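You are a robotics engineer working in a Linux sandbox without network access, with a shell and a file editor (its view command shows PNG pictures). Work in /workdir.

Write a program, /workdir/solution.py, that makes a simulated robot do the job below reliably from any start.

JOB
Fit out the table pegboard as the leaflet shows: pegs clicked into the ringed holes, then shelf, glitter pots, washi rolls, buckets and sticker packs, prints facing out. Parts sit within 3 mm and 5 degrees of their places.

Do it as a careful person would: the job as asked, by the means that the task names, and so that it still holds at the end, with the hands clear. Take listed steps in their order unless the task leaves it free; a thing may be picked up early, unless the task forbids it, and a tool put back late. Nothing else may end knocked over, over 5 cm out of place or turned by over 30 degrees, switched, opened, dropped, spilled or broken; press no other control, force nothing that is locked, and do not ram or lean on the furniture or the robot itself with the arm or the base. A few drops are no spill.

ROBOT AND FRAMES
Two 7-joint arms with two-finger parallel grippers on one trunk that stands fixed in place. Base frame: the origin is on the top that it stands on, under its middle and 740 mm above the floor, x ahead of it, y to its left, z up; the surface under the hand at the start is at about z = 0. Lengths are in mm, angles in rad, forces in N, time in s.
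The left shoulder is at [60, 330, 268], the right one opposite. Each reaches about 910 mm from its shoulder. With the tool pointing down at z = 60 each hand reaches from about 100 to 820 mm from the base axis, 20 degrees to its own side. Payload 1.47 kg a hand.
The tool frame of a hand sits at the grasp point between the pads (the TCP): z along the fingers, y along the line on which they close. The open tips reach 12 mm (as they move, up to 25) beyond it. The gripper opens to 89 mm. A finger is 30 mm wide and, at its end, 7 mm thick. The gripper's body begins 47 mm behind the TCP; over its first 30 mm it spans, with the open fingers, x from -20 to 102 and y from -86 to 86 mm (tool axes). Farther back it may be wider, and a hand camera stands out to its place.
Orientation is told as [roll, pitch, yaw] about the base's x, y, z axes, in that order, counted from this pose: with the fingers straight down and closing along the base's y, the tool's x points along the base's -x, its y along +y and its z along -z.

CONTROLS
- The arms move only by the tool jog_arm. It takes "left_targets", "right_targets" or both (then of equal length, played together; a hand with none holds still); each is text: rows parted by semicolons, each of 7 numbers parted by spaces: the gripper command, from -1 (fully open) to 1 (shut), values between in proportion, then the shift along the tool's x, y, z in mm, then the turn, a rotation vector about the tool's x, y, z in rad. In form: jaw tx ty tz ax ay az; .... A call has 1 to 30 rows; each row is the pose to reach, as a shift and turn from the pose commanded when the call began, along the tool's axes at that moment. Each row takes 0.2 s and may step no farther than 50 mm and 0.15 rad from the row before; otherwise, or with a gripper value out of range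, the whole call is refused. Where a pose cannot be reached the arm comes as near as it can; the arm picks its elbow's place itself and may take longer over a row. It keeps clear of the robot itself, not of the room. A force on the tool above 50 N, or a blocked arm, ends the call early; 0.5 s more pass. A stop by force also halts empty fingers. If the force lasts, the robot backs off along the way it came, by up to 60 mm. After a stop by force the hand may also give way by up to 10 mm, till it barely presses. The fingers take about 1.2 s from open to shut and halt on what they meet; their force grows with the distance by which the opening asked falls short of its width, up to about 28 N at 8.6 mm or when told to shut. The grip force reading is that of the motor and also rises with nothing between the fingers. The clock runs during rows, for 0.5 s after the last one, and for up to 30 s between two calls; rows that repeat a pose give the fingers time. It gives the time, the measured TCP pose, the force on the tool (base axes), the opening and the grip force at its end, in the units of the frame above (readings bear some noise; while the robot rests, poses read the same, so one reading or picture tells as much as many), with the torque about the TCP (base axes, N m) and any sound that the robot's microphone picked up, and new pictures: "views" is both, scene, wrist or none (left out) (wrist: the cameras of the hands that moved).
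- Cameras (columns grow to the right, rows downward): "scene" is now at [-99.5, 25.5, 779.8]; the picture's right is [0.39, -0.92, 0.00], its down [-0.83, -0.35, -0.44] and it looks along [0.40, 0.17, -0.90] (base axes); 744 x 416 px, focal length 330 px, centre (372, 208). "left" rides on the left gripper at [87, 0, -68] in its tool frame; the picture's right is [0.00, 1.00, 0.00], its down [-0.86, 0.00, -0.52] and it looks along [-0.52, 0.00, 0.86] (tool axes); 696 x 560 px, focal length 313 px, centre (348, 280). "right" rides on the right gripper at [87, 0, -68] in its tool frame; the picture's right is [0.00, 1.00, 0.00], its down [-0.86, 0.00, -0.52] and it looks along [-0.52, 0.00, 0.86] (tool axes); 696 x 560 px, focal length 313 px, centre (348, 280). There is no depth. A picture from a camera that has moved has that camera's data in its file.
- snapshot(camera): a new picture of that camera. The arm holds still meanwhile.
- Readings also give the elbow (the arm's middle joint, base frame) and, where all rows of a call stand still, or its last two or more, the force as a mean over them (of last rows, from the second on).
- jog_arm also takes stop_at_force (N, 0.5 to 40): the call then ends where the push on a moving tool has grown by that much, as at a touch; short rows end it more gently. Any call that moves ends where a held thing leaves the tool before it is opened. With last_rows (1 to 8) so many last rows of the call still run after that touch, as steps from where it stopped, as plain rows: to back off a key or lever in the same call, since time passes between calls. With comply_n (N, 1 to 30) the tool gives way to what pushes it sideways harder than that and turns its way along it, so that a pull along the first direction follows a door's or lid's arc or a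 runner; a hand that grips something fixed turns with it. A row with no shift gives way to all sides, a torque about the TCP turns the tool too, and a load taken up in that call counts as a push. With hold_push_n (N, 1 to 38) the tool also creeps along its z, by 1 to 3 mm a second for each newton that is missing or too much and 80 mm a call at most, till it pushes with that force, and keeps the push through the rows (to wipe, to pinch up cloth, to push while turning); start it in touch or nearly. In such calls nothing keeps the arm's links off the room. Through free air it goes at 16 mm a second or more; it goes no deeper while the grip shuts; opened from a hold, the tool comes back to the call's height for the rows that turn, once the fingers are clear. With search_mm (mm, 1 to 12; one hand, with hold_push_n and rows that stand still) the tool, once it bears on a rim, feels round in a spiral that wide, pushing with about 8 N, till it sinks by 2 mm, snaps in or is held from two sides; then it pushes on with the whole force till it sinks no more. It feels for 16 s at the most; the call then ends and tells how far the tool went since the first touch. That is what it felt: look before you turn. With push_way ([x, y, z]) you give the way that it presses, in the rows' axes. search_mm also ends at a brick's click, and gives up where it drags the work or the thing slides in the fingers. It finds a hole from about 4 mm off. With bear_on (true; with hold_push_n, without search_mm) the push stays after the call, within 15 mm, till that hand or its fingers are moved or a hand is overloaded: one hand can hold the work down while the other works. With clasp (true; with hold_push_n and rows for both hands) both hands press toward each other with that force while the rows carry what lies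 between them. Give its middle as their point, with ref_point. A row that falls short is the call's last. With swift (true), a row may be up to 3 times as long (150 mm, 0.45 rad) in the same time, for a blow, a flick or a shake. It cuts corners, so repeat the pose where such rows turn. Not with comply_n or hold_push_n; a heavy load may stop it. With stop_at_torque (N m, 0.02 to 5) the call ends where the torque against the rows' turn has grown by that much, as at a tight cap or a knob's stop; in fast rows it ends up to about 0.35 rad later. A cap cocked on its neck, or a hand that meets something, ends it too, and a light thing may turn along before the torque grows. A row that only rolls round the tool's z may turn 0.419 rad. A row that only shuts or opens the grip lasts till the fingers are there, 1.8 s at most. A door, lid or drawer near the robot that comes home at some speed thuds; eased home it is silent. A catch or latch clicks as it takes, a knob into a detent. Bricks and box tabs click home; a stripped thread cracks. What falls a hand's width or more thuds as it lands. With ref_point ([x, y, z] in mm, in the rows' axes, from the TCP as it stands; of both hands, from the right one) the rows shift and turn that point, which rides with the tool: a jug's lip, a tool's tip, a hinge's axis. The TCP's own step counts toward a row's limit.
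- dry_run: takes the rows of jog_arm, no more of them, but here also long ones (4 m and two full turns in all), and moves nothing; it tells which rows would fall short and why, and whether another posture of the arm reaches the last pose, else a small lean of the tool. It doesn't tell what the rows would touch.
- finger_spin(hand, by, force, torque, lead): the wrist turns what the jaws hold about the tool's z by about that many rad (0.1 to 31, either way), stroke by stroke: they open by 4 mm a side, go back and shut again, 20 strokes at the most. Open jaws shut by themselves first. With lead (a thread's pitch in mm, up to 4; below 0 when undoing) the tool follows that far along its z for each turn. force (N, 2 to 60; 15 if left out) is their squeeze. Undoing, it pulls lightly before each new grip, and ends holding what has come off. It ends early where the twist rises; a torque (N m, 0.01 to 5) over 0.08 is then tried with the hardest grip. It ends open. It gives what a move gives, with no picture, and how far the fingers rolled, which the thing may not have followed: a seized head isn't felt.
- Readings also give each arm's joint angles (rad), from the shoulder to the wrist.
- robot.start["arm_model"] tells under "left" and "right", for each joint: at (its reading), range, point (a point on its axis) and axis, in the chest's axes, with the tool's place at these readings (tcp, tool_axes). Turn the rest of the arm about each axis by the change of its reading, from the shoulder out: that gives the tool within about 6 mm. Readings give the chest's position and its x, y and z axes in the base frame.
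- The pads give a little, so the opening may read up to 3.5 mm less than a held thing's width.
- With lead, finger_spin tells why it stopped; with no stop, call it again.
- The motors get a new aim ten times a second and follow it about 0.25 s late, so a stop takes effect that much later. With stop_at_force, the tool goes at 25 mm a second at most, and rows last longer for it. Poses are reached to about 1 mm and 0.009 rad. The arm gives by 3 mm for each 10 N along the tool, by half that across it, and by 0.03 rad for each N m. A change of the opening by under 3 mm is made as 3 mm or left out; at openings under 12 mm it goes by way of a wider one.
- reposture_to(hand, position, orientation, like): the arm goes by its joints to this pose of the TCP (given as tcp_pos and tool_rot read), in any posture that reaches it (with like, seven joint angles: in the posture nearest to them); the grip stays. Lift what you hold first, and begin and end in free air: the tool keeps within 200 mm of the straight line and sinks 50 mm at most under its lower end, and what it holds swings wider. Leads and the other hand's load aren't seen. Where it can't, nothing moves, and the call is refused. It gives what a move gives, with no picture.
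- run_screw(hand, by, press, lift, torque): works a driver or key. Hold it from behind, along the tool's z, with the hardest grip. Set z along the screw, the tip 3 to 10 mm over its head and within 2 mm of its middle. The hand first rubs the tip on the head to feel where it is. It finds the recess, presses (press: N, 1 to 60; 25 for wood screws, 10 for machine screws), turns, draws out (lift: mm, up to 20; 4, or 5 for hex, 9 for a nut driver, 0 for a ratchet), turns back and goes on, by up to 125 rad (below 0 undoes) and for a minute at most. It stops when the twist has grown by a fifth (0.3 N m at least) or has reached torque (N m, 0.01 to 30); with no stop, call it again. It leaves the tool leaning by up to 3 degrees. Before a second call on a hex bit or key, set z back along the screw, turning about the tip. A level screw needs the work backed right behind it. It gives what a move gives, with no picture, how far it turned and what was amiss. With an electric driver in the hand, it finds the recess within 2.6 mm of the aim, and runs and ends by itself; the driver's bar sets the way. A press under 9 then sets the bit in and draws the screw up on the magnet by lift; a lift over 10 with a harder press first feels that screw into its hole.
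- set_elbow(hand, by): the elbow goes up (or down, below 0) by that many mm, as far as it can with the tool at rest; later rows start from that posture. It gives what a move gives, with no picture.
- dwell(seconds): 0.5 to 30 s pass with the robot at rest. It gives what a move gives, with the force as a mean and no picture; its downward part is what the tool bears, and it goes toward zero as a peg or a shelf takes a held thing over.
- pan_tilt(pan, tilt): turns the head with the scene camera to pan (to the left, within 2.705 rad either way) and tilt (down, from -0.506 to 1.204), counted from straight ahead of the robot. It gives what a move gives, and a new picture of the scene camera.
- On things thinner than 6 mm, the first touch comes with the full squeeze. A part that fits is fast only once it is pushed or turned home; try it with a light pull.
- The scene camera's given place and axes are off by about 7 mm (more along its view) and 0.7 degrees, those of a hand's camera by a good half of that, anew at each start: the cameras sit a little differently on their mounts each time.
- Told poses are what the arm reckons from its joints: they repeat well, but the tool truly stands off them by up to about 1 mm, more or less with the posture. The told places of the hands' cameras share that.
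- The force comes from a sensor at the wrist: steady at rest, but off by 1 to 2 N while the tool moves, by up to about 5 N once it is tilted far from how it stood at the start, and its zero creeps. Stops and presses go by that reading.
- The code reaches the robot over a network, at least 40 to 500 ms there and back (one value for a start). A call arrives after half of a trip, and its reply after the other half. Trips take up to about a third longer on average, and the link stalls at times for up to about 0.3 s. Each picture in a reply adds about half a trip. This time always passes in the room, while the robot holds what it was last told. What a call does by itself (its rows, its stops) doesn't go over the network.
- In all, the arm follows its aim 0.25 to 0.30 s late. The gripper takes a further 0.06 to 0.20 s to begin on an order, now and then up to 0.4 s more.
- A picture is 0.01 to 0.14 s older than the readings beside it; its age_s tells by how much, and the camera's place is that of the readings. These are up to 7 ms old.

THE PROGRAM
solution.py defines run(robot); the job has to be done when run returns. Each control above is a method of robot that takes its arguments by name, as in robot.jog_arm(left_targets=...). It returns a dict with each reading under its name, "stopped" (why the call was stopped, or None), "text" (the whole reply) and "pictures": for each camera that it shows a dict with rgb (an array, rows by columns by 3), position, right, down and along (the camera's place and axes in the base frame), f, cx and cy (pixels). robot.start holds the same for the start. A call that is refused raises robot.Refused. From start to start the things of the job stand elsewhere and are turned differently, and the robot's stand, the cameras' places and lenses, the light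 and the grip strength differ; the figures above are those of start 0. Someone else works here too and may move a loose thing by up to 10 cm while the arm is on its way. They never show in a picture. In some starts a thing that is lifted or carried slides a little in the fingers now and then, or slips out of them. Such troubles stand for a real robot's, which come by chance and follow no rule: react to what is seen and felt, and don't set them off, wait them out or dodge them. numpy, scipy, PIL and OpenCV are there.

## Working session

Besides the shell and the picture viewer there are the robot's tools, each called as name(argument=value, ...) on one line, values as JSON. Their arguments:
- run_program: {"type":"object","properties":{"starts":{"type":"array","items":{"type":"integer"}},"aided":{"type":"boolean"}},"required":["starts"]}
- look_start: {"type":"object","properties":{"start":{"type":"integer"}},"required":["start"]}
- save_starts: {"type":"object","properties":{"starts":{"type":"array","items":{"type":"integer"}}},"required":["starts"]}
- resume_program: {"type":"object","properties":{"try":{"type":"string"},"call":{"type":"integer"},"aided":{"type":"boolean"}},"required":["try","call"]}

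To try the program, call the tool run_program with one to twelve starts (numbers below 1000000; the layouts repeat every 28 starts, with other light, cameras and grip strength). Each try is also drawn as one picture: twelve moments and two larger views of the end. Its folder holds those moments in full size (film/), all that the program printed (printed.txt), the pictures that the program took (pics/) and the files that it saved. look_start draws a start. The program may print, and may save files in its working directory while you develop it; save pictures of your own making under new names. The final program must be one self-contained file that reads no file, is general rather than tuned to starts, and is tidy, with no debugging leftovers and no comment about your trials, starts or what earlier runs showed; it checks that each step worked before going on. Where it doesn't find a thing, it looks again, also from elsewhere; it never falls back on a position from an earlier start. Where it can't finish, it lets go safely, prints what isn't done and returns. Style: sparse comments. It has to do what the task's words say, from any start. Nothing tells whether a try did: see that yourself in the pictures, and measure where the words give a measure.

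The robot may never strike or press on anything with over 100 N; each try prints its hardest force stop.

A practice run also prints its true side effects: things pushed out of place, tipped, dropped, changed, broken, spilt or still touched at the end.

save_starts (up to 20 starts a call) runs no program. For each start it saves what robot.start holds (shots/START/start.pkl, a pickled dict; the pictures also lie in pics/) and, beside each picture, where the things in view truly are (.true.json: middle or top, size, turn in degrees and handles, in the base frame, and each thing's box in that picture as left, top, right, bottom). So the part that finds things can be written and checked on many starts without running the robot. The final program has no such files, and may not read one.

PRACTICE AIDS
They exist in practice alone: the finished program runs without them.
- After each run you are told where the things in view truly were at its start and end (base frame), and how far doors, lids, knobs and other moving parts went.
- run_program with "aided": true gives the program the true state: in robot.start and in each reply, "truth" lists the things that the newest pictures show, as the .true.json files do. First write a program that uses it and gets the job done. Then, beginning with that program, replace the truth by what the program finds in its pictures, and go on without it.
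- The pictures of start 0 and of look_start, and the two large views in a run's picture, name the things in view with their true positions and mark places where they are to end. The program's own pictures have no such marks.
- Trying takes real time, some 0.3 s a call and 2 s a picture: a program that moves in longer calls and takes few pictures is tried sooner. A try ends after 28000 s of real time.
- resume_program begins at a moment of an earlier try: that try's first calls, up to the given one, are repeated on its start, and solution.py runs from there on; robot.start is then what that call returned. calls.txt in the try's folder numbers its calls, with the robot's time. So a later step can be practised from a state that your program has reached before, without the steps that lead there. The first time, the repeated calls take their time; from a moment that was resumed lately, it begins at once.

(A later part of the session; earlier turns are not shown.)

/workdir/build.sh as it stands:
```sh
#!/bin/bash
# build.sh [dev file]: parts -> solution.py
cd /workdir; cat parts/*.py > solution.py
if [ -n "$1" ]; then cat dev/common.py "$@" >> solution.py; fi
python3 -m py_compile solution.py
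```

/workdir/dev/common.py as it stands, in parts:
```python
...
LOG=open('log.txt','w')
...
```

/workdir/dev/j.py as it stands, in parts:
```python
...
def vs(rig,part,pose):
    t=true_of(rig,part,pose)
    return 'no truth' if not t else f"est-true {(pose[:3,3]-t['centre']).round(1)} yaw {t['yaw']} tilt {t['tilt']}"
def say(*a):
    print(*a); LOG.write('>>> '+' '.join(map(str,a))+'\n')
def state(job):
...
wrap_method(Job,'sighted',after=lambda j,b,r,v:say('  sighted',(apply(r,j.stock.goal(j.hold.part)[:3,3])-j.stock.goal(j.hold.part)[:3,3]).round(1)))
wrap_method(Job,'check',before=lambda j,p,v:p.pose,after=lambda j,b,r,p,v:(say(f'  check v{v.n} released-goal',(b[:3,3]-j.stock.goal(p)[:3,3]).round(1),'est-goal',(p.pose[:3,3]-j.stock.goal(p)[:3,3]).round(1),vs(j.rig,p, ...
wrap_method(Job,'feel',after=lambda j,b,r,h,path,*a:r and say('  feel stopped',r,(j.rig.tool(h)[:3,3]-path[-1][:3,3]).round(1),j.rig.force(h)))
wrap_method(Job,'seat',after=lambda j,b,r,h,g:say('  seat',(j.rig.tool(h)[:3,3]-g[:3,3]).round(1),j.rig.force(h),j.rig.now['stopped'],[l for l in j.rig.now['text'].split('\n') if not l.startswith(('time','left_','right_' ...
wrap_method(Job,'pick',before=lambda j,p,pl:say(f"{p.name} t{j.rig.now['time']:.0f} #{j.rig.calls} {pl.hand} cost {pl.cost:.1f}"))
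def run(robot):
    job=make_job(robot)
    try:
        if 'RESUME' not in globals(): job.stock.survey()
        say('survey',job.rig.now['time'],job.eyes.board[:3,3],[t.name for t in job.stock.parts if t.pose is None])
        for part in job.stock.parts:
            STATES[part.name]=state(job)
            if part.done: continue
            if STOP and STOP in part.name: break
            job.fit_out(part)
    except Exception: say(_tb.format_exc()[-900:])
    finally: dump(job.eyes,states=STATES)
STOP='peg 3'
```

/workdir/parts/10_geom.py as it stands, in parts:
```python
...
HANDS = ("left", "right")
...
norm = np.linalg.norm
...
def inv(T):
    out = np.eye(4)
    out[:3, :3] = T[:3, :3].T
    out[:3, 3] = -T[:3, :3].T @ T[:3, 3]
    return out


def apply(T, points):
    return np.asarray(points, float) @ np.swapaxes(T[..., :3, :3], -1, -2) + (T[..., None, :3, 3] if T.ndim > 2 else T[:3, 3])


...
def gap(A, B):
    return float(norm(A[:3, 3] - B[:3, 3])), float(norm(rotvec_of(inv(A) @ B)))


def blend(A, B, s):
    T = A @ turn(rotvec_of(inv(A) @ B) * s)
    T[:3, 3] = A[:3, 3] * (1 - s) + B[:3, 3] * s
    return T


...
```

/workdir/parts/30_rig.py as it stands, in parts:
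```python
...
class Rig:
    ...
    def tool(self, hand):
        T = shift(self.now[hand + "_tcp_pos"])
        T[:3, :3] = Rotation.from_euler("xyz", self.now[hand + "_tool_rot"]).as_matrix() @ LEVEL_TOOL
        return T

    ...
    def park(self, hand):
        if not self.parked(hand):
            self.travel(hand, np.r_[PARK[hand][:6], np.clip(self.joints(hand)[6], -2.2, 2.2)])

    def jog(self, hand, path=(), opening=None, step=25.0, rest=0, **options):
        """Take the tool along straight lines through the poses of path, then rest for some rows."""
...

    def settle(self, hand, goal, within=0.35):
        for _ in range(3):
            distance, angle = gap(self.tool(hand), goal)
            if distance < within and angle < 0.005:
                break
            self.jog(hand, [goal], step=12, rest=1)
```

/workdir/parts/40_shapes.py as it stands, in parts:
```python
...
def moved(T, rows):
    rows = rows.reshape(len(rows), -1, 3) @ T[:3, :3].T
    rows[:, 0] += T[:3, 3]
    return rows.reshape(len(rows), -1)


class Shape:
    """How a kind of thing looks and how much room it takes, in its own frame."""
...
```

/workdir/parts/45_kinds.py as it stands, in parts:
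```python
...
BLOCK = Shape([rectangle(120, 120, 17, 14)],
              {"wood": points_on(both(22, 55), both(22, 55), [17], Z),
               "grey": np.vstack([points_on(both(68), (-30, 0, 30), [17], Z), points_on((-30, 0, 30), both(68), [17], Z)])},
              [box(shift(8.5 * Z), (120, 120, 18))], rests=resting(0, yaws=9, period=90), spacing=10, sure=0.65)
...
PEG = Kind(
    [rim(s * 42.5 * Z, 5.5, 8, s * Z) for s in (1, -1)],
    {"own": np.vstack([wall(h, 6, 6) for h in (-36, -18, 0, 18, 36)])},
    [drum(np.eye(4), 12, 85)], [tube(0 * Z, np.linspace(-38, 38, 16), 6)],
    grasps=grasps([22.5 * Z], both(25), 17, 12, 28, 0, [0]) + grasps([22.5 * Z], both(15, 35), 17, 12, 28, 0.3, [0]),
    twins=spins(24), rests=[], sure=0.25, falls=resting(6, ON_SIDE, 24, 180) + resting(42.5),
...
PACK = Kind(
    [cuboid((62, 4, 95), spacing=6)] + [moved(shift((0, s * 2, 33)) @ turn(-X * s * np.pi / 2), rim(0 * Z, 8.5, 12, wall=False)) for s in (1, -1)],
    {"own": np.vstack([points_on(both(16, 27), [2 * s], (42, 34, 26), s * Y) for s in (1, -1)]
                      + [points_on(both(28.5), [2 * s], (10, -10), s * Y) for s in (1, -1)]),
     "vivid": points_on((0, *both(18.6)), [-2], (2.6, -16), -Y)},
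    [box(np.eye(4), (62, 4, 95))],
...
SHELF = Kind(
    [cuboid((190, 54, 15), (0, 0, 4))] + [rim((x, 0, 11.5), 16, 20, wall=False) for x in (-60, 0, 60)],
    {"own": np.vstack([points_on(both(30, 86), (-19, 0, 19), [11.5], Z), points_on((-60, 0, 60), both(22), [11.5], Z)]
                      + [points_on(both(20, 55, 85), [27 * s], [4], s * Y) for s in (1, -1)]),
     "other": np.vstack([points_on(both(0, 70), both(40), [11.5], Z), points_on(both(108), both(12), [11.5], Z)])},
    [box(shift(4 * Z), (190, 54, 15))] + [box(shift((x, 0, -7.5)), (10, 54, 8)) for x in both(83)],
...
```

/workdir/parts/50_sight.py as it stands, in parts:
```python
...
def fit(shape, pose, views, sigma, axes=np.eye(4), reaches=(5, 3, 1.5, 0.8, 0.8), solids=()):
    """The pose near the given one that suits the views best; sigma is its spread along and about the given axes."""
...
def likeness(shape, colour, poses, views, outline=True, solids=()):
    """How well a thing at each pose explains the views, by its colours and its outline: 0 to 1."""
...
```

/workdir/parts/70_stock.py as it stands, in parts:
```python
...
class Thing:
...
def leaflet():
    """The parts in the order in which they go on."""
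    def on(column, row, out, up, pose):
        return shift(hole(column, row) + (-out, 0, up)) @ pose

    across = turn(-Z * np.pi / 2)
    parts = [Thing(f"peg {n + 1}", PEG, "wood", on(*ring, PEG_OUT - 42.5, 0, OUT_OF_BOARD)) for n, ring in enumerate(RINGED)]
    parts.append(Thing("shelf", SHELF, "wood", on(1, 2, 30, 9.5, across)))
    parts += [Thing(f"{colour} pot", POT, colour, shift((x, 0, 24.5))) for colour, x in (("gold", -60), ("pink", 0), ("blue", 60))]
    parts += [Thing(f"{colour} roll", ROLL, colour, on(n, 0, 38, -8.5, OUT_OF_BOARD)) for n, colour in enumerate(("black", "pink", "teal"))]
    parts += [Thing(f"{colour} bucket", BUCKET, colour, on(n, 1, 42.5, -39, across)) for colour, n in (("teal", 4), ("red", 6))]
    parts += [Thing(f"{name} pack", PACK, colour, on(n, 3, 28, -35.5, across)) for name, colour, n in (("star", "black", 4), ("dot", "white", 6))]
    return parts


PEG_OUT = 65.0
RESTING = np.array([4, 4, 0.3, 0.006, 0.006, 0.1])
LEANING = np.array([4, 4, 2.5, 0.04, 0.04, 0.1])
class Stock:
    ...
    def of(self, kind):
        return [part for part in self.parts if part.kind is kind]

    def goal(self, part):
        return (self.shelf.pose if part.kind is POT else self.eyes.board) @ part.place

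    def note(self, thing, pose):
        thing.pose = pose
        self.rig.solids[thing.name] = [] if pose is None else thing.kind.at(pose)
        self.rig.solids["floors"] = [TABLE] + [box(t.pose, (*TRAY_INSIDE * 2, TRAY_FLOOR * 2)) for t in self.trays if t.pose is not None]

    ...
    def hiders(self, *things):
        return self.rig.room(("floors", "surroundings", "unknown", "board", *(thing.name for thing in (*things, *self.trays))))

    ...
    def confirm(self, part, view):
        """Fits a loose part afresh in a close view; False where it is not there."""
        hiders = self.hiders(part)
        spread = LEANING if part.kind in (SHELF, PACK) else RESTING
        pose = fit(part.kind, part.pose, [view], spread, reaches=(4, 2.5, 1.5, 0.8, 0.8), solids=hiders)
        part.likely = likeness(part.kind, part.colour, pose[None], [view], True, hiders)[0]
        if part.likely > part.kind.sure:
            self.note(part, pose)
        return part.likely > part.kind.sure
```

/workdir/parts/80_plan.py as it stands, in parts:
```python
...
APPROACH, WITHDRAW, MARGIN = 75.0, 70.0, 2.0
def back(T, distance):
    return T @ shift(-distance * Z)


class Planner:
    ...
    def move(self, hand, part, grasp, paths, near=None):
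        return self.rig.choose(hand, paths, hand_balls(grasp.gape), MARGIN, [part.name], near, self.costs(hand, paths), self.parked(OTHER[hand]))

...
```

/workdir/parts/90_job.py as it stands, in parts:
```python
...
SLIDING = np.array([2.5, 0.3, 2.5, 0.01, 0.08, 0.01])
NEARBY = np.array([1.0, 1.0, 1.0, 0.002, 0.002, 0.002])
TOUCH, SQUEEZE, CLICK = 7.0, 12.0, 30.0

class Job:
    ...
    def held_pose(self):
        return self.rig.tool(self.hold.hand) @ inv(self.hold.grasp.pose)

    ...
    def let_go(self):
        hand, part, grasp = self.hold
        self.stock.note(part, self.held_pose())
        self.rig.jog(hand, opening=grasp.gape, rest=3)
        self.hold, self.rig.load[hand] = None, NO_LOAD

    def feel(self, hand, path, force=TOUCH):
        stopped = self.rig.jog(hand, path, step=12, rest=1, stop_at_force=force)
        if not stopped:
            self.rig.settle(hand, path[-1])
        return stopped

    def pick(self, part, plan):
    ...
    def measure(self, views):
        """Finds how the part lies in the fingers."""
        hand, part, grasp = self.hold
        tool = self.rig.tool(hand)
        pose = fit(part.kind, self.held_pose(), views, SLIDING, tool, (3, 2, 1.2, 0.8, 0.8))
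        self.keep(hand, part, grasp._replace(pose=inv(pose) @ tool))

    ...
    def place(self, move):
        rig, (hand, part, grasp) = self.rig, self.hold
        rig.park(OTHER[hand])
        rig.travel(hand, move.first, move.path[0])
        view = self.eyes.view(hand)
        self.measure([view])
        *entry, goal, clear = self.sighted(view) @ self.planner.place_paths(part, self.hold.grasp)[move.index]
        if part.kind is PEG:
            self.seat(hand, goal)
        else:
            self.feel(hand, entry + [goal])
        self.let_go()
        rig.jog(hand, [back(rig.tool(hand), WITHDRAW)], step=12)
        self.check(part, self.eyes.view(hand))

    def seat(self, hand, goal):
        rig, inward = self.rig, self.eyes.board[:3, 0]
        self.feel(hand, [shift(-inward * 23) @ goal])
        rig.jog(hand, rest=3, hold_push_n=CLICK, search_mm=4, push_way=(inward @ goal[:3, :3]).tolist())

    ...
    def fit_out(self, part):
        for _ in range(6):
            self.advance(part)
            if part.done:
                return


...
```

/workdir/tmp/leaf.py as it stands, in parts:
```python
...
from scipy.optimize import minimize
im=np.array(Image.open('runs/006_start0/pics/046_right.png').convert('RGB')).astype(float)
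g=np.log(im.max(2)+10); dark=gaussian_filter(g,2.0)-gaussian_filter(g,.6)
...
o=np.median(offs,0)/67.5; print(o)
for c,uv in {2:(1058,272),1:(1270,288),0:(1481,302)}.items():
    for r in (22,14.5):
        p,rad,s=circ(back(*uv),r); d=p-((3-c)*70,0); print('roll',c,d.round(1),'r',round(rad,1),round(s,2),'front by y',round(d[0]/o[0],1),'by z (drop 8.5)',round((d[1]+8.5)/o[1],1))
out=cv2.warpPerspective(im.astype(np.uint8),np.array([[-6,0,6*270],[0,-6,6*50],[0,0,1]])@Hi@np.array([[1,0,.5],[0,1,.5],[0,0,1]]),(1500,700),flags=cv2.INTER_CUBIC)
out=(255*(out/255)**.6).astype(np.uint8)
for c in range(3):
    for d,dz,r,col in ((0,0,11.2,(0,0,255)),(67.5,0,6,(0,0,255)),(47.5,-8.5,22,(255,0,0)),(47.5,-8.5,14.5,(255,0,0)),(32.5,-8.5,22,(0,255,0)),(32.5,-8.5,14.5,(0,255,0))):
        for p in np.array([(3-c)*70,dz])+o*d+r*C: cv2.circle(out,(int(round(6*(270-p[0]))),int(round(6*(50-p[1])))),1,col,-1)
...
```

View /workdir/tmp/m0.png

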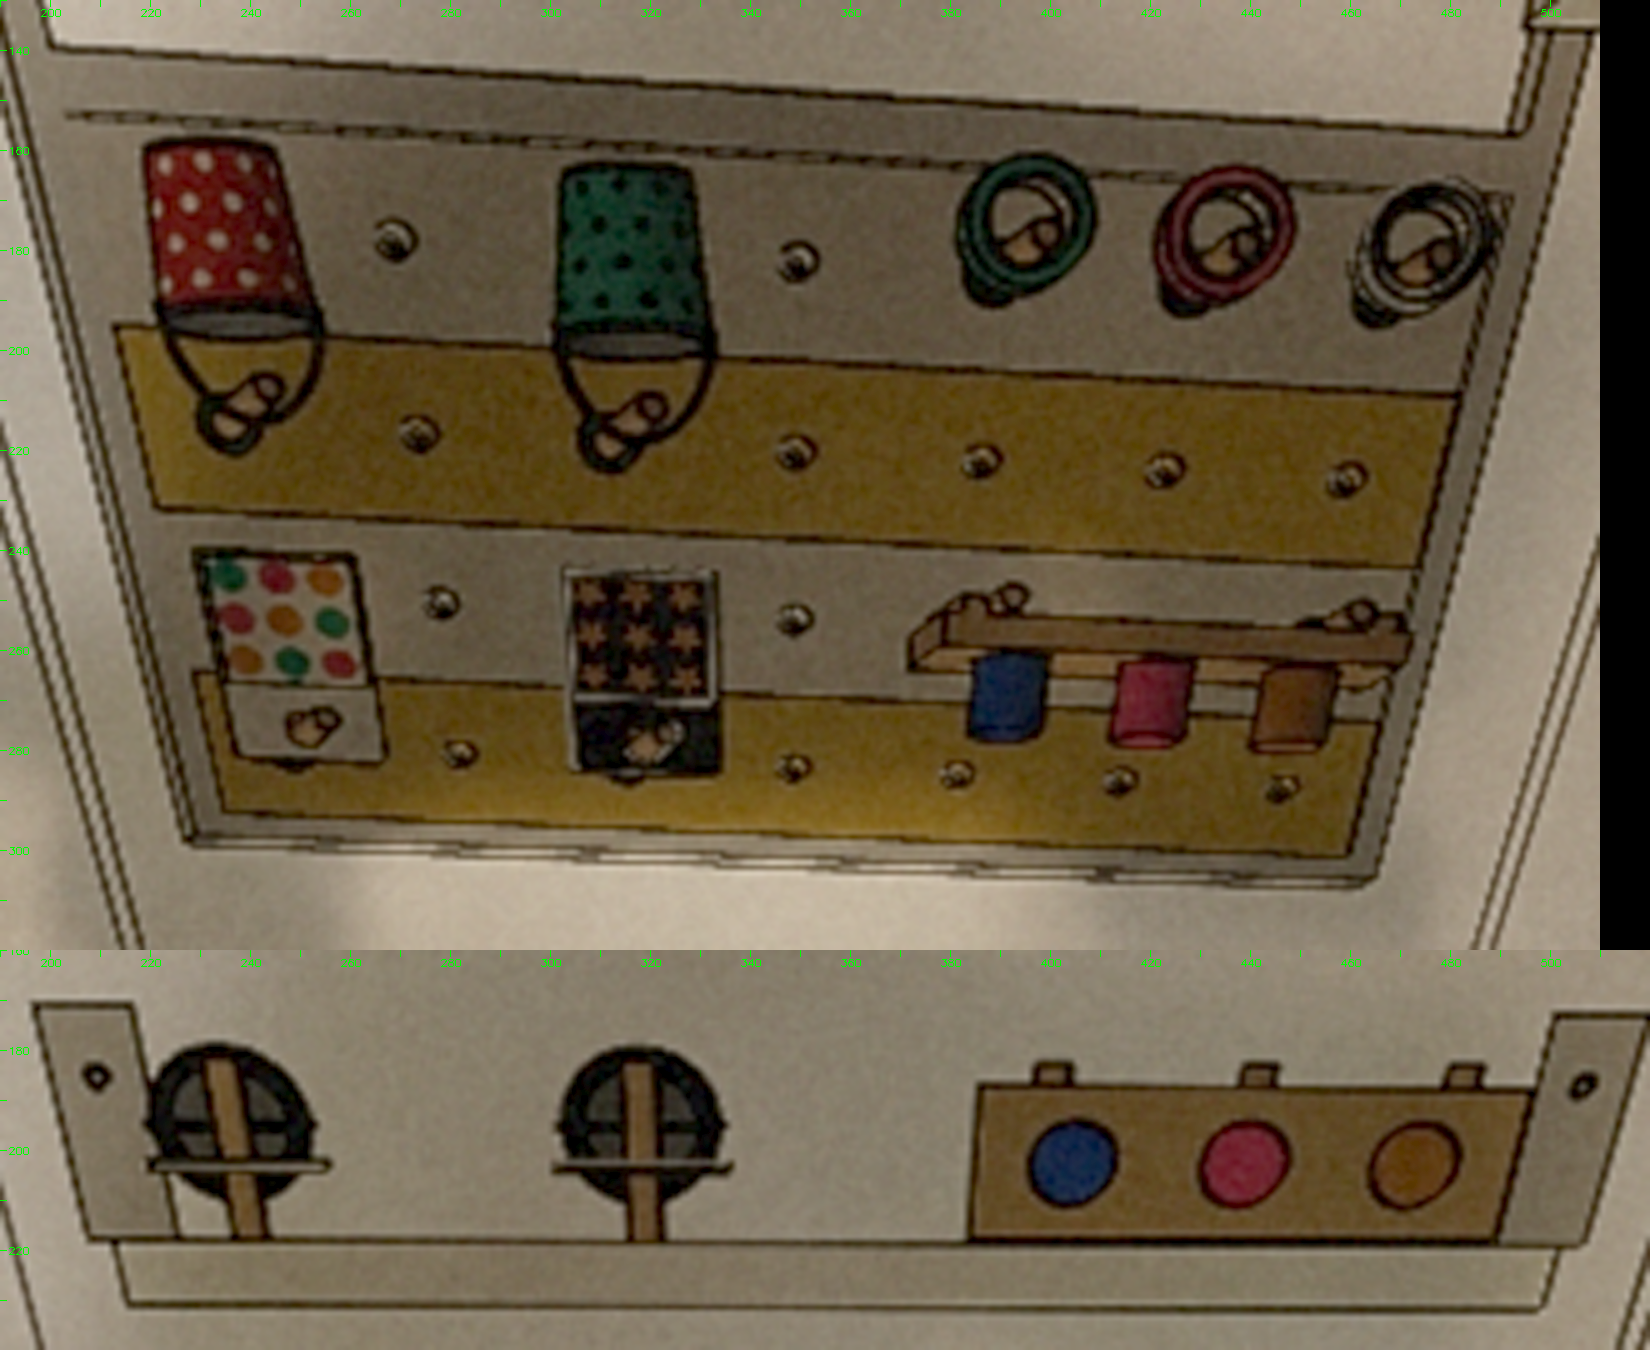

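```bash
cd /workdir && python3 - <<'E'
s=open('tmp/leaf.py').read()
s=s.replace('046_right','042_right').replace('70+v/5','130+v/5')
a=s.index('P={'); b=s.index('\n',a)
s=s[:a]+"P={(5,0):(395,240),(3,0):(798,262),(5,1):(418,434),(3,1):(795,453),(2,1):(981,461),(1,1):(1165,470),(0,1):(1346,479),(5,2):(441,603),(3,2):(794,619),(5,3):(460,753),(3,3):(793,768),(2,3):(956,774),(1,3):(1120,781),(0,3):(1281,788)}"+s[b:]
a=s.index('tips={'); b=s.index('\n',a)
s=s[:a]+"tips={(6,1):(264,388),(4,1):(651,407),(2,2):(1013,597),(0,2):(1361,613),(2,0):(1043,234),(1,0):(1243,245),(0,0):(1440,254),(6,3):(324,720)}"+s[b:]
s=s.replace("{2:(1058,272),1:(1270,288),0:(1481,302)}","{2:(1032,219),1:(1232,231),0:(1432,244)}").replace("47.5,-8.5","40.5,-9.2").replace("32.5,-8.5","25.5,-9.2")
s=s.replace("out=cv2.warp","""for n,uvs in dict(packL=[(232,690),(238,752)],packR=[(378,690),(386,758)],starL=[(572,700),(576,768)],starR=[(718,705),(720,772)],shelfcorner=[(949,612),(948,646),(1411,634),(1404,664)]).items(): print(n,[back(*u).round(1) for u in uvs])
out=cv2.warp""")
open('tmp/leaf2.py','w').write(s)
E
python3 tmp/leaf2.py
```

```text
hole resid [0.86489568 2.05880159]
tip 6 1 [ 16.3 -14.2] 4.6 0.28
tip 4 1 [ 15.8 -15.3] 4.5 0.26
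tip 2 2 [ 16.  -16.5] 4.9 0.27
tip 0 2 [ 16.8 -17.1] 5.2 0.33
tip 2 0 [ 15.8 -14.5] 5.1 0.26
tip 1 0 [ 15.9 -14.9] 5.2 0.31
tip 0 0 [ 15.5 -15.6] 5.1 0.3
tip 6 3 [ 15.5 -15.2] 4.4 0.33
[ 0.23459864 -0.22597389]
roll 2 [  9.  -17.9] r 21.7 0.28 front by y 38.3 by z (drop 8.5) 41.4
roll 2 [  9.5 -18.3] r 15.5 0.29 front by y 40.6 by z (drop 8.5) 43.4
roll 1 [  8.7 -18.4] r 22.1 0.17 front by y 37.1 by z (drop 8.5) 43.7
roll 1 [  9.2 -18.8] r 15.1 0.29 front by y 39.1 by z (drop 8.5) 45.4
roll 0 [ 10.3 -18.5] r 18.7 0.34 front by y 43.9 by z (drop 8.5) 44.2
roll 0 [ 10.3 -18.5] r 18.7 0.34 front by y 43.9 by z (drop 8.5) 44.2
packL [array([-230.9,  183.1]), array([-234.1,  212.8])]
packR [array([-171.4,  179.8]), array([-172.6,  212.3])]
starL [array([-92.4, 180. ]), array([-93.1, 212.9])]
starR [array([-32.4, 179. ]), array([-32.1, 211.5])]
shelfcorner [array([ 60.6, 131.4]), array([ 61.2, 146.5]), array([248.4, 130.4]), array([248.7, 144. ])]
```

```bash
cd /workdir
python3 - <<'E'
p='parts/70_stock.py'; s=open(p).read()
s=s.replace("on(1, 2, 30, 9.5","on(1, 2, 32.5, 9.5").replace("on(n, 0, 38, -8.5","on(n, 0, 33, -8.8").replace("on(n, 1, 42.5,","on(n, 1, 45,").replace("on(n, 3, 28,","on(n, 3, 30.3,").replace("PEG_OUT = 65.0","PEG_OUT = 67.5")
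s=s.replace('''        hiders = self.hiders(part)
        spread = LEANING if part.kind in (SHELF, PACK) else RESTING
        pose = fit(part.kind, part.pose, [view], spread, reaches=(4, 2.5, 1.5, 0.8, 0.8), solids=hiders)
''','''        hiders = self.hiders(part)
        spread = LEANING if part.kind in (SHELF, PACK) else RESTING
        if part.kind is PEG:
            pegs = [peg for peg in self.of(PEG) if peg.pose is not None and not peg.done]
            within = [inv(self.block.pose) @ peg.pose for peg in pegs]
            whole = Shape([BLOCK.edges] + [moved(T, PEG.edges) for T in within], {},
                          tubes=[np.c_[apply(T, PEG.tubes[:, :3]), PEG.tubes[:, 3:]] for T in within])
            self.note(self.block, fit(whole, self.block.pose, [view], RESTING / 3, reaches=(2.5, 1.5, 0.8, 0.8), solids=self.hiders()))
            for peg, T in zip(pegs, within):
                self.note(peg, self.block.pose @ T)
            pose = part.pose
        else:
            pose = fit(part.kind, part.pose, [view], spread, reaches=(4, 2.5, 1.5, 0.8, 0.8), solids=hiders)
''')
open(p,'w').write(s)
p='parts/30_rig.py'; s=open(p).read()
s=s[:s.index("\n    def settle(")]+"\n"
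open(p,'w').write(s)
p='parts/90_job.py'; s=open(p).read()
s=s.replace("7.0, 12.0, 30.0","7.0, 12.0, 18.0")
s=s.replace('''        stopped = self.rig.jog(hand, path, step=12, rest=1, stop_at_force=force)
        if not stopped:
            self.rig.settle(hand, path[-1])
        return stopped
''','''        """Goes along a path till a touch; the last bit is a move of its own, which makes it exact."""
        *way, before, end = [self.rig.tool(hand), *path]
        nearly = blend(end, before, min(4 / gap(before, end)[0], 0.5))
        return any(self.rig.jog(hand, leg, step=12, rest=1, stop_at_force=force) for leg in ([*way, before, nearly][1:], [end]))
''')
s=s.replace('''        pose = fit(part.kind, self.held_pose(), views, SLIDING, tool, (3, 2, 1.2, 0.8, 0.8))
''','''        pose = fit(part.kind, self.held_pose(), views, SLIDING / (8 if part.kind is PEG else 1), tool, (3, 2, 1.2, 0.8, 0.8))
''')
s=s.replace("-inward * 23","-inward * 21")
s=s.replace('''        self.let_go()
        rig.jog(hand, [back(rig.tool(hand), WITHDRAW)], step=12)
''','''        self.let_go()
        self.stock.note(part, self.stock.goal(part) @ part.kind.twins[move.index])
        rig.jog(hand, [back(rig.tool(hand), WITHDRAW)], step=12)
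''')
open(p,'w').write(s)
p='dev/j.py'; s=open(p).read()
s=s.replace("    print(*a); LOG","    LOG").replace("STOP='peg 3'","STOP=None")
s=s.replace("            job.fit_out(part)\n","""            try: job.fit_out(part)
            except Trouble as e:
                say('TROUBLE',part.name,e); print('TROUBLE',part.name,e)
                if job.hold: break
""")
s=s.replace("'released-goal'","").replace("released-goal',(b[:3,3]-j.stock.goal(p)[:3,3]).round(1),'est-goal'","L{likeness(p.kind,p.colour,p.pose[None],[v],True,j.stock.hiders(p))[0]:.2f} est-goal'")
s=s.replace("""j.rig.now['stopped'],[l for l in j.rig.now['text'].split('\\n') if not l.startswith(('time','left_','right_','chest','head','truth')) and l.strip()]""","""[l[-45:] for l in j.rig.now['text'].split('\\n') if 'heard' in l or 'went' in l]""")
s=s.replace("""f"est-true {(pose[:3,3]-t['centre']).round(1)} yaw {t['yaw']} tilt {t['tilt']}\"""","""'-' if part.kind is PEG and norm(pose[:3,3]-t['centre'])>25 else f"est-true {(pose[:3,3]-t['centre']).round(1)} yaw {t['yaw']} tilt {t['tilt']}\"""")
s=s.replace("    except Exception: say(_tb.format_exc()[-900:])","        for h in HANDS: job.rig.park(h)\n    except Exception: print(_tb.format_exc()[-900:])")
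open(p,'w').write(s)
E
./build.sh dev/j.py
```

```text
(no output)
```

run_program(starts=[0,2,8], aided=true)

```text
start 0: the program ran to its end; ended at 521 s after 234 calls; force stops 0; side effects: pb peg6 is still touched; picture: runs/022_start0/film.png
truly, at the start (base frame, mm): pot shelf middle [266.0, 529.0, 15.0], turned -96.0 degrees; gold glitter pot middle [403.0, 341.0, 28.0], turned -8.0 degrees; pink glitter pot middle [329.0, 371.0, 28.0], turned 72.0 degrees; blue glitter pot middle [390.0, 299.0, 28.0], turned -10.0 degrees; black dotted washi roll middle [64.0, -211.0, 8.0], turned 40.0 degrees; pink dotted washi roll middle [248.0, -98.0, 14.0], turned 157.0 degrees; teal dotted washi roll middle [140.0, -7.0, 8.0], turned 154.0 degrees; teal mini bucket middle [349.0, -174.0, 54.0], turned 39.0 degrees; red mini bucket middle [370.0, -44.0, 54.0], turned 90.0 degrees; star sticker pack middle [445.0, -195.0, 53.0], turned -90.0 degrees; dot sticker pack middle [445.0, -85.0, 53.0], turned -90.0 degrees; beech peg middle [377.0, 497.0, 49.0], turned 82.0 degrees; beech peg middle [371.0, 452.0, 49.0], turned 82.0 degrees; beech peg middle [365.0, 408.0, 49.0], turned 82.0 degrees; beech peg middle [421.0, 491.0, 49.0], turned 82.0 degrees; beech peg middle [416.0, 446.0, 49.0], turned 82.0 degrees
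truly, at the end (base frame, mm): pot shelf middle [266.0, 529.0, 15.0], turned -96.0 degrees; gold glitter pot middle [402.0, 341.0, 28.0], turned -8.0 degrees; pink glitter pot middle [329.0, 371.0, 28.0], turned 72.0 degrees; blue glitter pot middle [390.0, 299.0, 28.0], turned -10.0 degrees; black dotted washi roll middle [64.0, -211.0, 8.0], turned 40.0 degrees; pink dotted washi roll middle [248.0, -98.0, 14.0], turned 157.0 degrees; teal dotted washi roll middle [140.0, -7.0, 8.0], turned 154.0 degrees; teal mini bucket middle [349.0, -174.0, 54.0], turned 39.0 degrees; red mini bucket middle [370.0, -44.0, 54.0], turned 90.0 degrees; star sticker pack middle [445.0, -195.0, 53.0], turned -90.0 degrees; dot sticker pack middle [445.0, -85.0, 53.0], turned -90.0 degrees; beech peg middle [377.0, 497.0, 49.0], turned 82.0 degrees; beech peg middle [551.0, 270.0, 100.0], turned -90.0 degrees; beech peg middle [551.0, 340.0, 100.0], turned -89.0 degrees; beech peg middle [421.0, 491.0, 49.0], turned 82.0 degrees; beech peg middle [551.0, -81.0, 170.0], turned -89.0 degrees
TROUBLE peg 3 it is not where it was
TROUBLE peg 6 no clear way for the arm
TROUBLE peg 9 no clear way for the arm

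start 2: the program ran to its end; ended at 931 s after 439 calls; force stops 0; side effects: pb roll teal is still touched; picture: runs/022_start2/film.png
truly, at the start (base frame, mm): pot shelf middle [202.0, 104.0, 15.0], turned 20.0 degrees; gold glitter pot middle [450.0, 115.0, 28.0], turned 90.0 degrees; pink glitter pot middle [310.0, 237.0, 28.0], turned 2.0 degrees; blue glitter pot middle [390.0, 114.0, 28.0], turned 90.0 degrees; black dotted washi roll middle [280.0, -360.0, 14.0], turned -146.0 degrees; pink dotted washi roll middle [153.0, -228.0, 8.0], turned -68.0 degrees; teal mini bucket middle [366.0, -443.0, 54.0], turned 167.0 degrees; red mini bucket middle [345.0, -242.0, 54.0], turned 26.0 degrees; star sticker pack middle [445.0, -395.0, 53.0], turned -90.0 degrees; dot sticker pack middle [445.0, -285.0, 53.0], turned -90.0 degrees; beech peg middle [354.0, 279.0, 49.0], turned 90.0 degrees; beech peg middle [355.0, 234.0, 49.0], turned 90.0 degrees; beech peg middle [355.0, 189.0, 49.0], turned 90.0 degrees; beech peg middle [399.0, 280.0, 49.0], turned 90.0 degrees; beech peg middle [400.0, 235.0, 49.0], turned 90.0 degrees; beech peg middle [400.0, 190.0, 49.0], turned 90.0 degrees
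truly, at the end (base frame, mm): pot shelf middle [540.0, 69.0, 247.0], turned 89.0 degrees; gold glitter pot middle [517.0, 7.0, 272.0], turned 94.0 degrees; pink glitter pot middle [518.0, 69.0, 272.0], turned -82.0 degrees; blue glitter pot middle [522.0, 124.0, 273.0], turned 106.0 degrees; black dotted washi roll middle [521.0, 279.0, 8.0], turned 165.0 degrees; pink dotted washi roll middle [542.0, 71.0, 91.0], turned -90.0 degrees; teal dotted washi roll middle [172.0, -733.0, 435.0], turned -70.0 degrees; teal mini bucket middle [366.0, -443.0, 54.0], turned 167.0 degrees; red mini bucket middle [345.0, -242.0, 54.0], turned 26.0 degrees; star sticker pack middle [445.0, -395.0, 53.0], turned -90.0 degrees; dot sticker pack middle [445.0, -285.0, 53.0], turned -90.0 degrees; beech peg middle [551.0, 0.0, 100.0], turned 90.0 degrees; beech peg middle [551.0, 70.0, 100.0], turned 90.0 degrees; beech peg middle [355.0, 190.0, 49.0], turned 90.0 degrees; beech peg middle [550.0, 140.0, 238.0], turned -92.0 degrees; beech peg middle [549.0, -281.0, 170.0], turned -89.0 degrees
TROUBLE peg 1 it is not where it was
TROUBLE teal roll no clear way for the arm

start 8: the program ran to its end; ended at 588 s after 252 calls; force stops 0; side effects: pb peg6 is still touched; picture: runs/022_start8/film.png
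truly, at the start (base frame, mm): pot shelf middle [236.0, 535.0, 16.0], turned -81.0 degrees; gold glitter pot middle [449.0, 399.0, 28.0], turned 72.0 degrees; pink glitter pot middle [393.0, 381.0, 28.0], turned 52.0 degrees; blue glitter pot middle [304.0, 456.0, 28.0], turned 94.0 degrees; black dotted washi roll middle [243.0, -2.0, 14.0], turned -139.0 degrees; pink dotted washi roll middle [129.0, -116.0, 8.0], turned 39.0 degrees; teal dotted washi roll middle [80.0, 97.0, 8.0], turned -172.0 degrees; teal mini bucket middle [367.0, -92.0, 54.0], turned 134.0 degrees; red mini bucket middle [347.0, 58.0, 54.0], turned -41.0 degrees; star sticker pack middle [445.0, -95.0, 53.0], turned -90.0 degrees; dot sticker pack middle [445.0, 15.0, 53.0], turned -90.0 degrees; beech peg middle [348.0, 573.0, 49.0], turned 94.0 degrees; beech peg middle [351.0, 528.0, 49.0], turned 94.0 degrees; beech peg middle [354.0, 483.0, 49.0], turned 94.0 degrees; beech peg middle [393.0, 576.0, 49.0], turned 94.0 degrees; beech peg middle [396.0, 531.0, 49.0], turned 94.0 degrees
truly, at the end (base frame, mm): pot shelf middle [236.0, 535.0, 16.0], turned -81.0 degrees; gold glitter pot middle [449.0, 398.0, 28.0], turned 72.0 degrees; pink glitter pot middle [393.0, 381.0, 28.0], turned 52.0 degrees; blue glitter pot middle [304.0, 456.0, 28.0], turned 94.0 degrees; black dotted washi roll middle [243.0, -2.0, 14.0], turned -139.0 degrees; pink dotted washi roll middle [129.0, -116.0, 8.0], turned 39.0 degrees; teal dotted washi roll middle [80.0, 97.0, 8.0], turned -172.0 degrees; teal mini bucket middle [367.0, -92.0, 54.0], turned 134.0 degrees; red mini bucket middle [347.0, 58.0, 54.0], turned -41.0 degrees; star sticker pack middle [445.0, -95.0, 53.0], turned -90.0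 degrees; dot sticker pack middle [445.0, 15.0, 53.0], turned -90.0 degrees; beech peg middle [551.0, 300.0, 100.0], turned -91.0 degrees; beech peg middle [551.0, 370.0, 100.0], turned -90.0 degrees; beech peg middle [551.0, 440.0, 100.0], turned 90.0 degrees; beech peg middle [551.0, 440.0, 240.0], turned 89.0 degrees; beech peg middle [396.0, 531.0, 49.0], turned 94.0 degrees
TROUBLE peg 5 it is not where it was
TROUBLE peg 9 no clear way for the arm
```

```bash
cd /workdir; grep '>>>' runs/022_start2/log.txt | cut -c5-200
```

```text
survey 111.6 [573.72 -69.52 101.33] []
peg 1 t112 #57 left cost 3.1
  confirm peg 1 v11 False L0.19 moved [0.2 0.4 0. ] est-true [ 0.6 -0.6 -0.6] yaw 90.0 tilt 0
TROUBLE peg 1 it is not where it was
peg 2 t154 #63 left cost 2.1
  confirm peg 2 v12 True L0.53 moved [ 0.3 -0.1  0. ] est-true [ 0.8 -0.6 -0.5] yaw 90.0 tilt 0
  measure v13 slide [-0.  0. -0. -0. -0.  0.] w 12.0 est-true [ 0.  -0.4  1.1] yaw 90.0 tilt 90
  sighted [ 0.3 -1.1 -0.3]
  seat [ 2.  -0.6 -0.7] [-2.   0.3  0.1] ['went since the first touch: [17.2, -0.1, 0.4]', 'heard: snap']
  check v14 L0.54 est-goal [ 0.2 -1.2 -0.6] est-true [-1.7 -0.7  1. ] yaw 90.0 tilt 91
peg 3 t194 #84 left cost 2.8
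  confirm peg 3 v15 True L0.47 moved [-0.6 -0.2  0. ] est-true [ 1.1 -0.8 -0.4] yaw 90.0 tilt 0
  measure v16 slide [-0.   0.  -0.  -0.  -0.1  0. ] w 12.0 est-true [0.7 0.  0.8] yaw 90.0 tilt 90
  sighted [ 0.6 -0.7  0.7]
  seat [ 1.8 -0.5 -0.5] [-2.2  0.3 -1.1] [' went since the first touch: [6.2, -0.5, 0.0]', 'heard: snap']
  check v17 L0.49 est-goal [ 1.2 -0.7  0.1] est-true [-0.9 -0.2  1.6] yaw 90.0 tilt 90
peg 4 t243 #108 left cost 2.8
  confirm peg 4 v18 True L0.57 moved [-0.8  0.5  0. ] -
  measure v19 slide [ 0.  0.  0.  0. -0. -0.] w 12.0 -
  sighted [0.9 0.7 0.8]
  seat [-2.2 -1.8 -1.6] [-1.2  0.2 -1.1] ['went since the first touch: [7.4, -2.0, -1.1]']
  check v20 L0.42 est-goal [-2.  -0.4  0.3] -
peg 5 t287 #128 left cost 3.0
  confirm peg 5 v21 True L0.47 moved [-0.1  0.5  0. ] est-true [-0.6 -0.7 -0.4] yaw 90.0 tilt 0
  measure v22 slide [-0.   0.  -0.1 -0.  -0.   0. ] w 12.0 est-true [0.4 0.2 1.2] yaw -91.0 tilt 90
  sighted [1.3 0.7 1. ]
  seat [-0.2 -2.4 -1.3] [ 2.8  0.2 -1.2] ['ent since the first touch: [10.5, -1.5, -0.5]', 'heard: snap']
  check v23 L0.36 est-goal [ 0.7 -0.4  0.6] est-true [-0.1  1.   1.6] yaw -89.0 tilt 90
peg 6 t337 #152 left cost 3.2
  confirm peg 6 v24 True L0.42 moved [-0.1 -0.7  0. ] est-true [ 0.4 -1.5 -0.3] yaw 90.0 tilt 0
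  measure v25 slide [-0.   0.  -0.   0.  -0.1 -0. ] w 12.0 est-true [-0.4  0.4 -0.5] yaw -91.0 tilt 90
  sighted [ 1.   0.1 -2. ]
  seat [ 0.  -1.3 -1. ] [-2.6  0.1 -0.3] ['ent since the first touch: [12.2, -0.8, -1.4]', 'heard: snap']
  check v26 L0.40 est-goal [ 2.   0.6 -0.4] est-true [0.3 0.9 1.3] yaw -90.0 tilt 91
peg 7 t401 #184 left cost 2.4
  confirm peg 7 v27 True L0.64 moved [-0.3  0.3  0. ] -
  measure v28 slide [-0.  0. -0. -0.  0.  0.] w 12.0 -
  sighted [ 0.8  0.9 -1.3]
  seat [ 2.4 -0.4 -1.2] [-1.9 -0.3 -1. ] ['went since the first touch: [6.4, -0.1, -1.6]', 'heard: snap']
  check v29 L0.24 est-goal [ 2.5  0.1 -0. ] -
peg 8 t444 #204 left cost 2.3
  confirm peg 8 v30 True L0.66 moved [-0.5 -0.   0. ] -
  measure v31 slide [-0.1 -0.  -0.1  0.  -0.  -0. ] w 12.0 -
  sighted [ 0.9 -0.4  0.7]
  seat [ 1.  -1.3  0.1] [-1.9  0.9 -1. ] [' went since the first touch: [6.2, -1.2, 0.3]', 'heard: snap']
  check v32 L0.51 est-goal [ 1.  -0.9  0.1] -
peg 9 t492 #227 left cost 2.5
  confirm peg 9 v33 True L0.38 moved [-0.  -0.3  0. ] -
  measure v34 slide [ 0.   0.   0.1 -0.   0.1  0. ] w 12.0 -
  sighted [1.8 0.3 0.9]
  seat [ 0.6 -2.   0.6] [-1.2  0.5 -1.6] ['went since the first touch: [12.4, -1.3, 0.9]', 'heard: snap']
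  check v35 L0.49 est-goal [-1.6 -1.1  0.2] -
shelf t548 #255 right cost 5.9
  confirm shelf v36 True L0.90 moved [ 0.5  1.8 -0.5] est-true [-0.6  1.1  1. ] yaw 20.0 tilt 2
  measure v37 slide [ 1.8  1.2  0.8  0.7 -0.3  0.1] w 54.3 est-true [0.1 1.2 1.4] yaw -30.0 tilt 0
  measure v39 slide [-0.6 -0.   1.4 -0.  -0.5  0.5] w 15.2 est-true [ 0.7 -0.2  0.6] yaw 90.0 tilt 0
  sighted [-0.1 -0.5 -1.3]
  check v40 L0.57 est-goal [ 0.2 -0.3 -1.5] est-true [ 1.8 -0.   0.6] yaw 89.0 tilt 1
gold pot t656 #301 left cost 3.0
  confirm gold pot v41 True L0.90 moved [0.4 2.4 0. ] est-true [0.4 0.4 0.1] yaw 90.0 tilt 0
  measure v42 slide [-0.3 -0.1 -0.1 -0.1 -3.7 -0. ] w 29.6 est-true [-1.5 -0.8  0.5] yaw 75.0 tilt 1
  sighted [ 1.  -0.4 -0. ]
  feel stopped True [ 0.6 -0.8  6.3] [-0.7  0.3  1.6]
  check v43 L0.27 est-goal [ 1.  -0.1  0.2] est-true [24.7  2.8  1.2] yaw 93.0 tilt 92
pink pot t697 #324 left cost 3.6
  confirm pink pot v44 True L0.90 moved [0.2 1.4 0. ] est-true [-0.7  0.8  0.4] yaw 2.0 tilt 0
  measure v45 slide [-0.9  0.1  0.  -0.  -0.3 -0. ] w 29.6 est-true [-0.8 -0.6 -0.6] yaw -132.0 tilt 2
  sighted [-0.  0.  0.]
  feel stopped True [ 0.5 -1.3  6.3] [-0.1  0.4  1.6]
  check v46 L0.62 est-goal [-0.1 -0.7 -0. ] est-true [22.1  0.2  1. ] yaw -82.0 tilt 92
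blue pot t741 #347 left cost 2.4
  confirm blue pot v47 True L0.80 moved [1.  2.3 0. ] est-true [ 0.4  0.2 -0. ] yaw 90.0 tilt 0
  measure v48 slide [ 0.  -0.1 -0.5 -0.1 -0.8 -0. ] w 29.6 est-true [-0.2 -0.6  0.4] yaw 44.0 tilt 2
  sighted [ 0.7  0.4 -0. ]
  feel stopped True [ 1.  -0.5  6.6] [-0.5  0.3  1.9]
  check v49 L0.63 est-goal [ 0.7 -0.9 -0.2] est-true [19.4  5.   0.9] yaw 106.0 tilt 93
black roll t782 #372 left cost 6.3
  confirm black roll v50 True L0.82 moved [ 0.2 -2.4  0. ] est-true [-1.1 -1.  -0.5] yaw -146.0 tilt 0
  measure v51 slide [ 0.5 -0.1 -1.3  0.  -1.  -0. ] w 43.1 est-true [0.4 0.6 0.5] yaw 90.0 tilt 90
  sighted [ 0.4 -1.2 -1.1]
  check v52 L0.18 est-goal [ 2.2 -0.8  0.3] est-true [  22.5 -139.3   85.3] yaw 165.0 tilt 0
pink roll t831 #396 left cost 4.8
  confirm pink roll v53 True L0.79 moved [-0.2 -2.7  0.1] est-true [-0.6 -1.5 -0.5] yaw -68.0 tilt 0
  measure v54 slide [ 1.2 -0.1 -1.9 -0.2 -0.5  0.1] w 44.1 est-true [-1.  -0.6  1.8] yaw -91.0 tilt 90
  sighted [ 0.3 -1.   0.3]
  check v55 L0.79 est-goal [-0.2 -0.7  0. ] est-true [-1.1 -1.2  1.8] yaw -90.0 tilt 91
teal roll t874 #418 right cost 8.2
  confirm teal roll v56 True L0.89 moved [2.1 0.1 0.1] est-true [-0.3  1.6 -0.4] yaw 96.0 tilt 0
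TROUBLE teal roll no clear way for the arm
```

```bash
cd /workdir && grep '>>>' runs/022_start0/log.txt | cut -c5-170 | grep -v sighted; grep '>>>' runs/022_start8/log.txt | cut -c5-170 | grep -v 'sighted\|measure'
```

```text
survey 129.4 [576.32 128.96  99.53] []
peg 1 t129 #62 left cost 5.2
  confirm peg 1 v11 True L0.28 moved [ 0.1  0.6 -0. ] est-true [ 0.2 -0.7 -0.6] yaw 82.0 tilt 0
  measure v12 slide [ 0.2  0.   0.1 -0.  -0.2 -0. ] w 11.9 est-true [-0.   1.6 -0.7] yaw -90.0 tilt 90
  seat [ 0.6  0.7 -0.9] [-2.2  0.3  1.6] ['ent since the first touch: [12.2, -0.1, -0.7]', 'heard: snap']
  check v13 L0.48 est-goal [ 0.1  0.7 -0.2] est-true [-0.3 -0.5 -0.9] yaw -89.0 tilt 90
peg 2 t203 #86 left cost 4.1
  confirm peg 2 v14 True L0.47 moved [ 0.3 -0.7  0. ] est-true [ 0.3 -0.7 -0.5] yaw 82.0 tilt 0
  measure v15 slide [-0.  0.  0.  0.  0.  0.] w 11.9 est-true [-0.5  0.3 -0.5] yaw -89.0 tilt 90
  seat [-0.9 -0.4 -0.9] [-2.2  0.1  1.9] ['ent since the first touch: [16.9, -0.5, -0.2]', 'heard: snap']
  check v16 L0.51 est-goal [ 0.1  1.5 -0.5] est-true [-0.1  0.4 -1.2] yaw -90.0 tilt 91
peg 3 t246 #107 left cost 2.8
  confirm peg 3 v17 False L0.24 moved [-0.6  1.  -0. ] est-true [-0.5 -0.1 -0.4] yaw 82.0 tilt 0
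TROUBLE peg 3 it is not where it was
peg 4 t265 #118 left cost 2.9
  confirm peg 4 v18 True L0.63 moved [-0.4 -1.6  0. ] -
  measure v19 slide [-0. -0. -0.  0.  0. -0.] w 11.9 -
  seat [-7.   2.1 -5.3] [-1.6  0.1  2.1] ['went since the first touch: [12.8, 2.6, -4.9]']
  check v20 L0.45 est-goal [-0.1  1.7 -0.3] -
peg 5 t317 #143 left cost 2.9
  confirm peg 5 v21 True L0.52 moved [ 0.3 -0.6  0. ] est-true [-0.1 -1.8 -0.6] yaw 82.0 tilt 0
  measure v22 slide [-0.1 -0.  -0.1  0.   0.1 -0. ] w 11.9 est-true [-0.8  1.5 -1.4] yaw -89.0 tilt 90
  seat [-0.2 -1.6 -0.4] [-1.9  1.   1.3] ['ent since the first touch: [11.1, -1.4, -0.5]', 'heard: snap']
  check v23 L0.52 est-goal [-0.9  0.9  0.4] est-true [0.2 0.9 0.1] yaw -89.0 tilt 90
peg 6 t366 #168 left cost 4.8
TROUBLE peg 6 no clear way for the arm
peg 7 t368 #169 left cost 3.7
  confirm peg 7 v24 True L0.36 moved [-0.3  0.9  0. ] -
  measure v25 slide [-0.  0. -0.  0.  0.  0.] w 11.5 -
  seat [-19.5  -0.9  -0.6] [-8.3  0.4  2.1] [' went since the first touch: [2.6, -0.1, 0.0]']
  check v26 L0.53 est-goal [-0.5  1.6 -0.6] -
peg 8 t435 #194 left cost 2.4
  confirm peg 8 v27 True L0.41 moved [0.8 1.6 0. ] -
  measure v28 slide [ 0.2  0.   0.1  0.  -0.1  0. ] w 11.9 -
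  seat [-0.  -1.2 -0.3] [-2.1  0.5  1.4] ['ent since the first touch: [11.9, -1.3, -0.2]', 'heard: snap']
  check v29 L0.49 est-goal [ 0.3  0.4 -0.4] -
peg 9 t486 #220 left cost 2.4
  confirm peg 9 v30 True L0.41 moved [-0.5 -0.9  0. ] -
TROUBLE peg 9 no clear way for the arm
survey 134.7 [574.89 229.51 100.  ] []
peg 1 t135 #52 left cost 4.7
  confirm peg 1 v11 True L0.38 moved [0.3 0.3 0. ] est-true [ 0.3 -0.3 -0.8] yaw 94.0 tilt 0
  seat [ 1.8 -0.2 -0.6] [-1.2  0.1  0.3] ['l went since the first touch: [6.0, 0.1, 0.3]', 'heard: snap']
  check v13 L0.50 est-goal [-0.1  0.1  0.6] est-true [-0.8 -0.3  0.6] yaw 90.0 tilt 90
peg 2 t212 #73 left cost 4.2
  confirm peg 2 v14 True L0.38 moved [0.5 0.4 0. ] est-true [ 0.6  0.  -0.6] yaw 94.0 tilt 0
  seat [ 1.7 -0.3 -2.4] [-2.1  0.   0.6] ['ent since the first touch: [12.1, -0.3, -0.9]', 'heard: snap']
  check v16 L0.56 est-goal [ 0.5 -0.3  0. ] est-true [-0.4 -0.7  0.1] yaw -90.0 tilt 90
peg 3 t261 #99 left cost 4.5
  confirm peg 3 v17 True L0.41 moved [-0.9 -0.3 -0. ] est-true [-0.1 -0.3 -0.5] yaw 94.0 tilt 0
  seat [ 0.4  2.4 -0.4] [-2.1 -0.2  0.3] [' went since the first touch: [18.4, 2.9, 0.0]', 'heard: snap']
  check v19 L0.48 est-goal [-0.2  0.7  0.7] est-true [-1.2  0.2  0.7] yaw -91.0 tilt 90
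peg 4 t316 #125 left cost 3.8
  confirm peg 4 v20 True L0.42 moved [0.3 0.1 0. ] -
  seat [ 0.5 -0.6 -0.7] [-1.1  0.5  0.8] ['ent since the first touch: [11.7, -0.7, -0.5]', 'heard: snap']
  check v22 L0.47 est-goal [-0.  -0.   0.6] est-true [-1.2  0.5  0.6] yaw -89.0 tilt 90
peg 5 t374 #151 left cost 2.8
  confirm peg 5 v23 False L0.21 moved [-0.8  0.4  0. ] est-true [-0.7  0.2 -0.4] yaw 94.0 tilt 0
TROUBLE peg 5 it is not where it was
peg 6 t397 #165 left cost 2.1
  confirm peg 6 v24 True L0.64 moved [ 0.8 -0.9  0. ] est-true [ 0.2 -0.7 -0.3] yaw 94.0 tilt 0
  seat [ 0.7  1.3 -0.8] [-1.9 -0.8  0.2] ['went since the first touch: [12.4, 1.4, -0.6]', 'heard: snap']
  check v26 L0.40 est-goal [ 0.6 -0.2  0.3] est-true [-0.1 -0.7  0.3] yaw 89.0 tilt 90
peg 7 t440 #186 left cost 4.6
  confirm peg 7 v27 True L0.39 moved [-0.3  0.7 -0. ] -
  seat [ 0.7  0.5 -0.6] [-1.3 -0.1  0.1] ['l went since the first touch: [6.0, 0.3, 0.0]', 'heard: snap']
  check v29 L0.52 est-goal [-0.6  0.4  0.1] -
peg 8 t499 #214 left cost 3.6
  confirm peg 8 v30 True L0.29 moved [-0.1 -0.8 -0. ] -
  seat [1.1 1.3 0.7] [-2.2 -0.2  0. ] [' went since the first touch: [18.4, 2.0, 0.8]', 'heard: snap']
  check v32 L0.49 est-goal [ 0.9 -0.1  0.3] -
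peg 9 t554 #237 left cost 1.9
  confirm peg 9 v33 True L0.38 moved [ 0.1  0.1 -0. ] -
TROUBLE peg 9 no clear way for the arm
```

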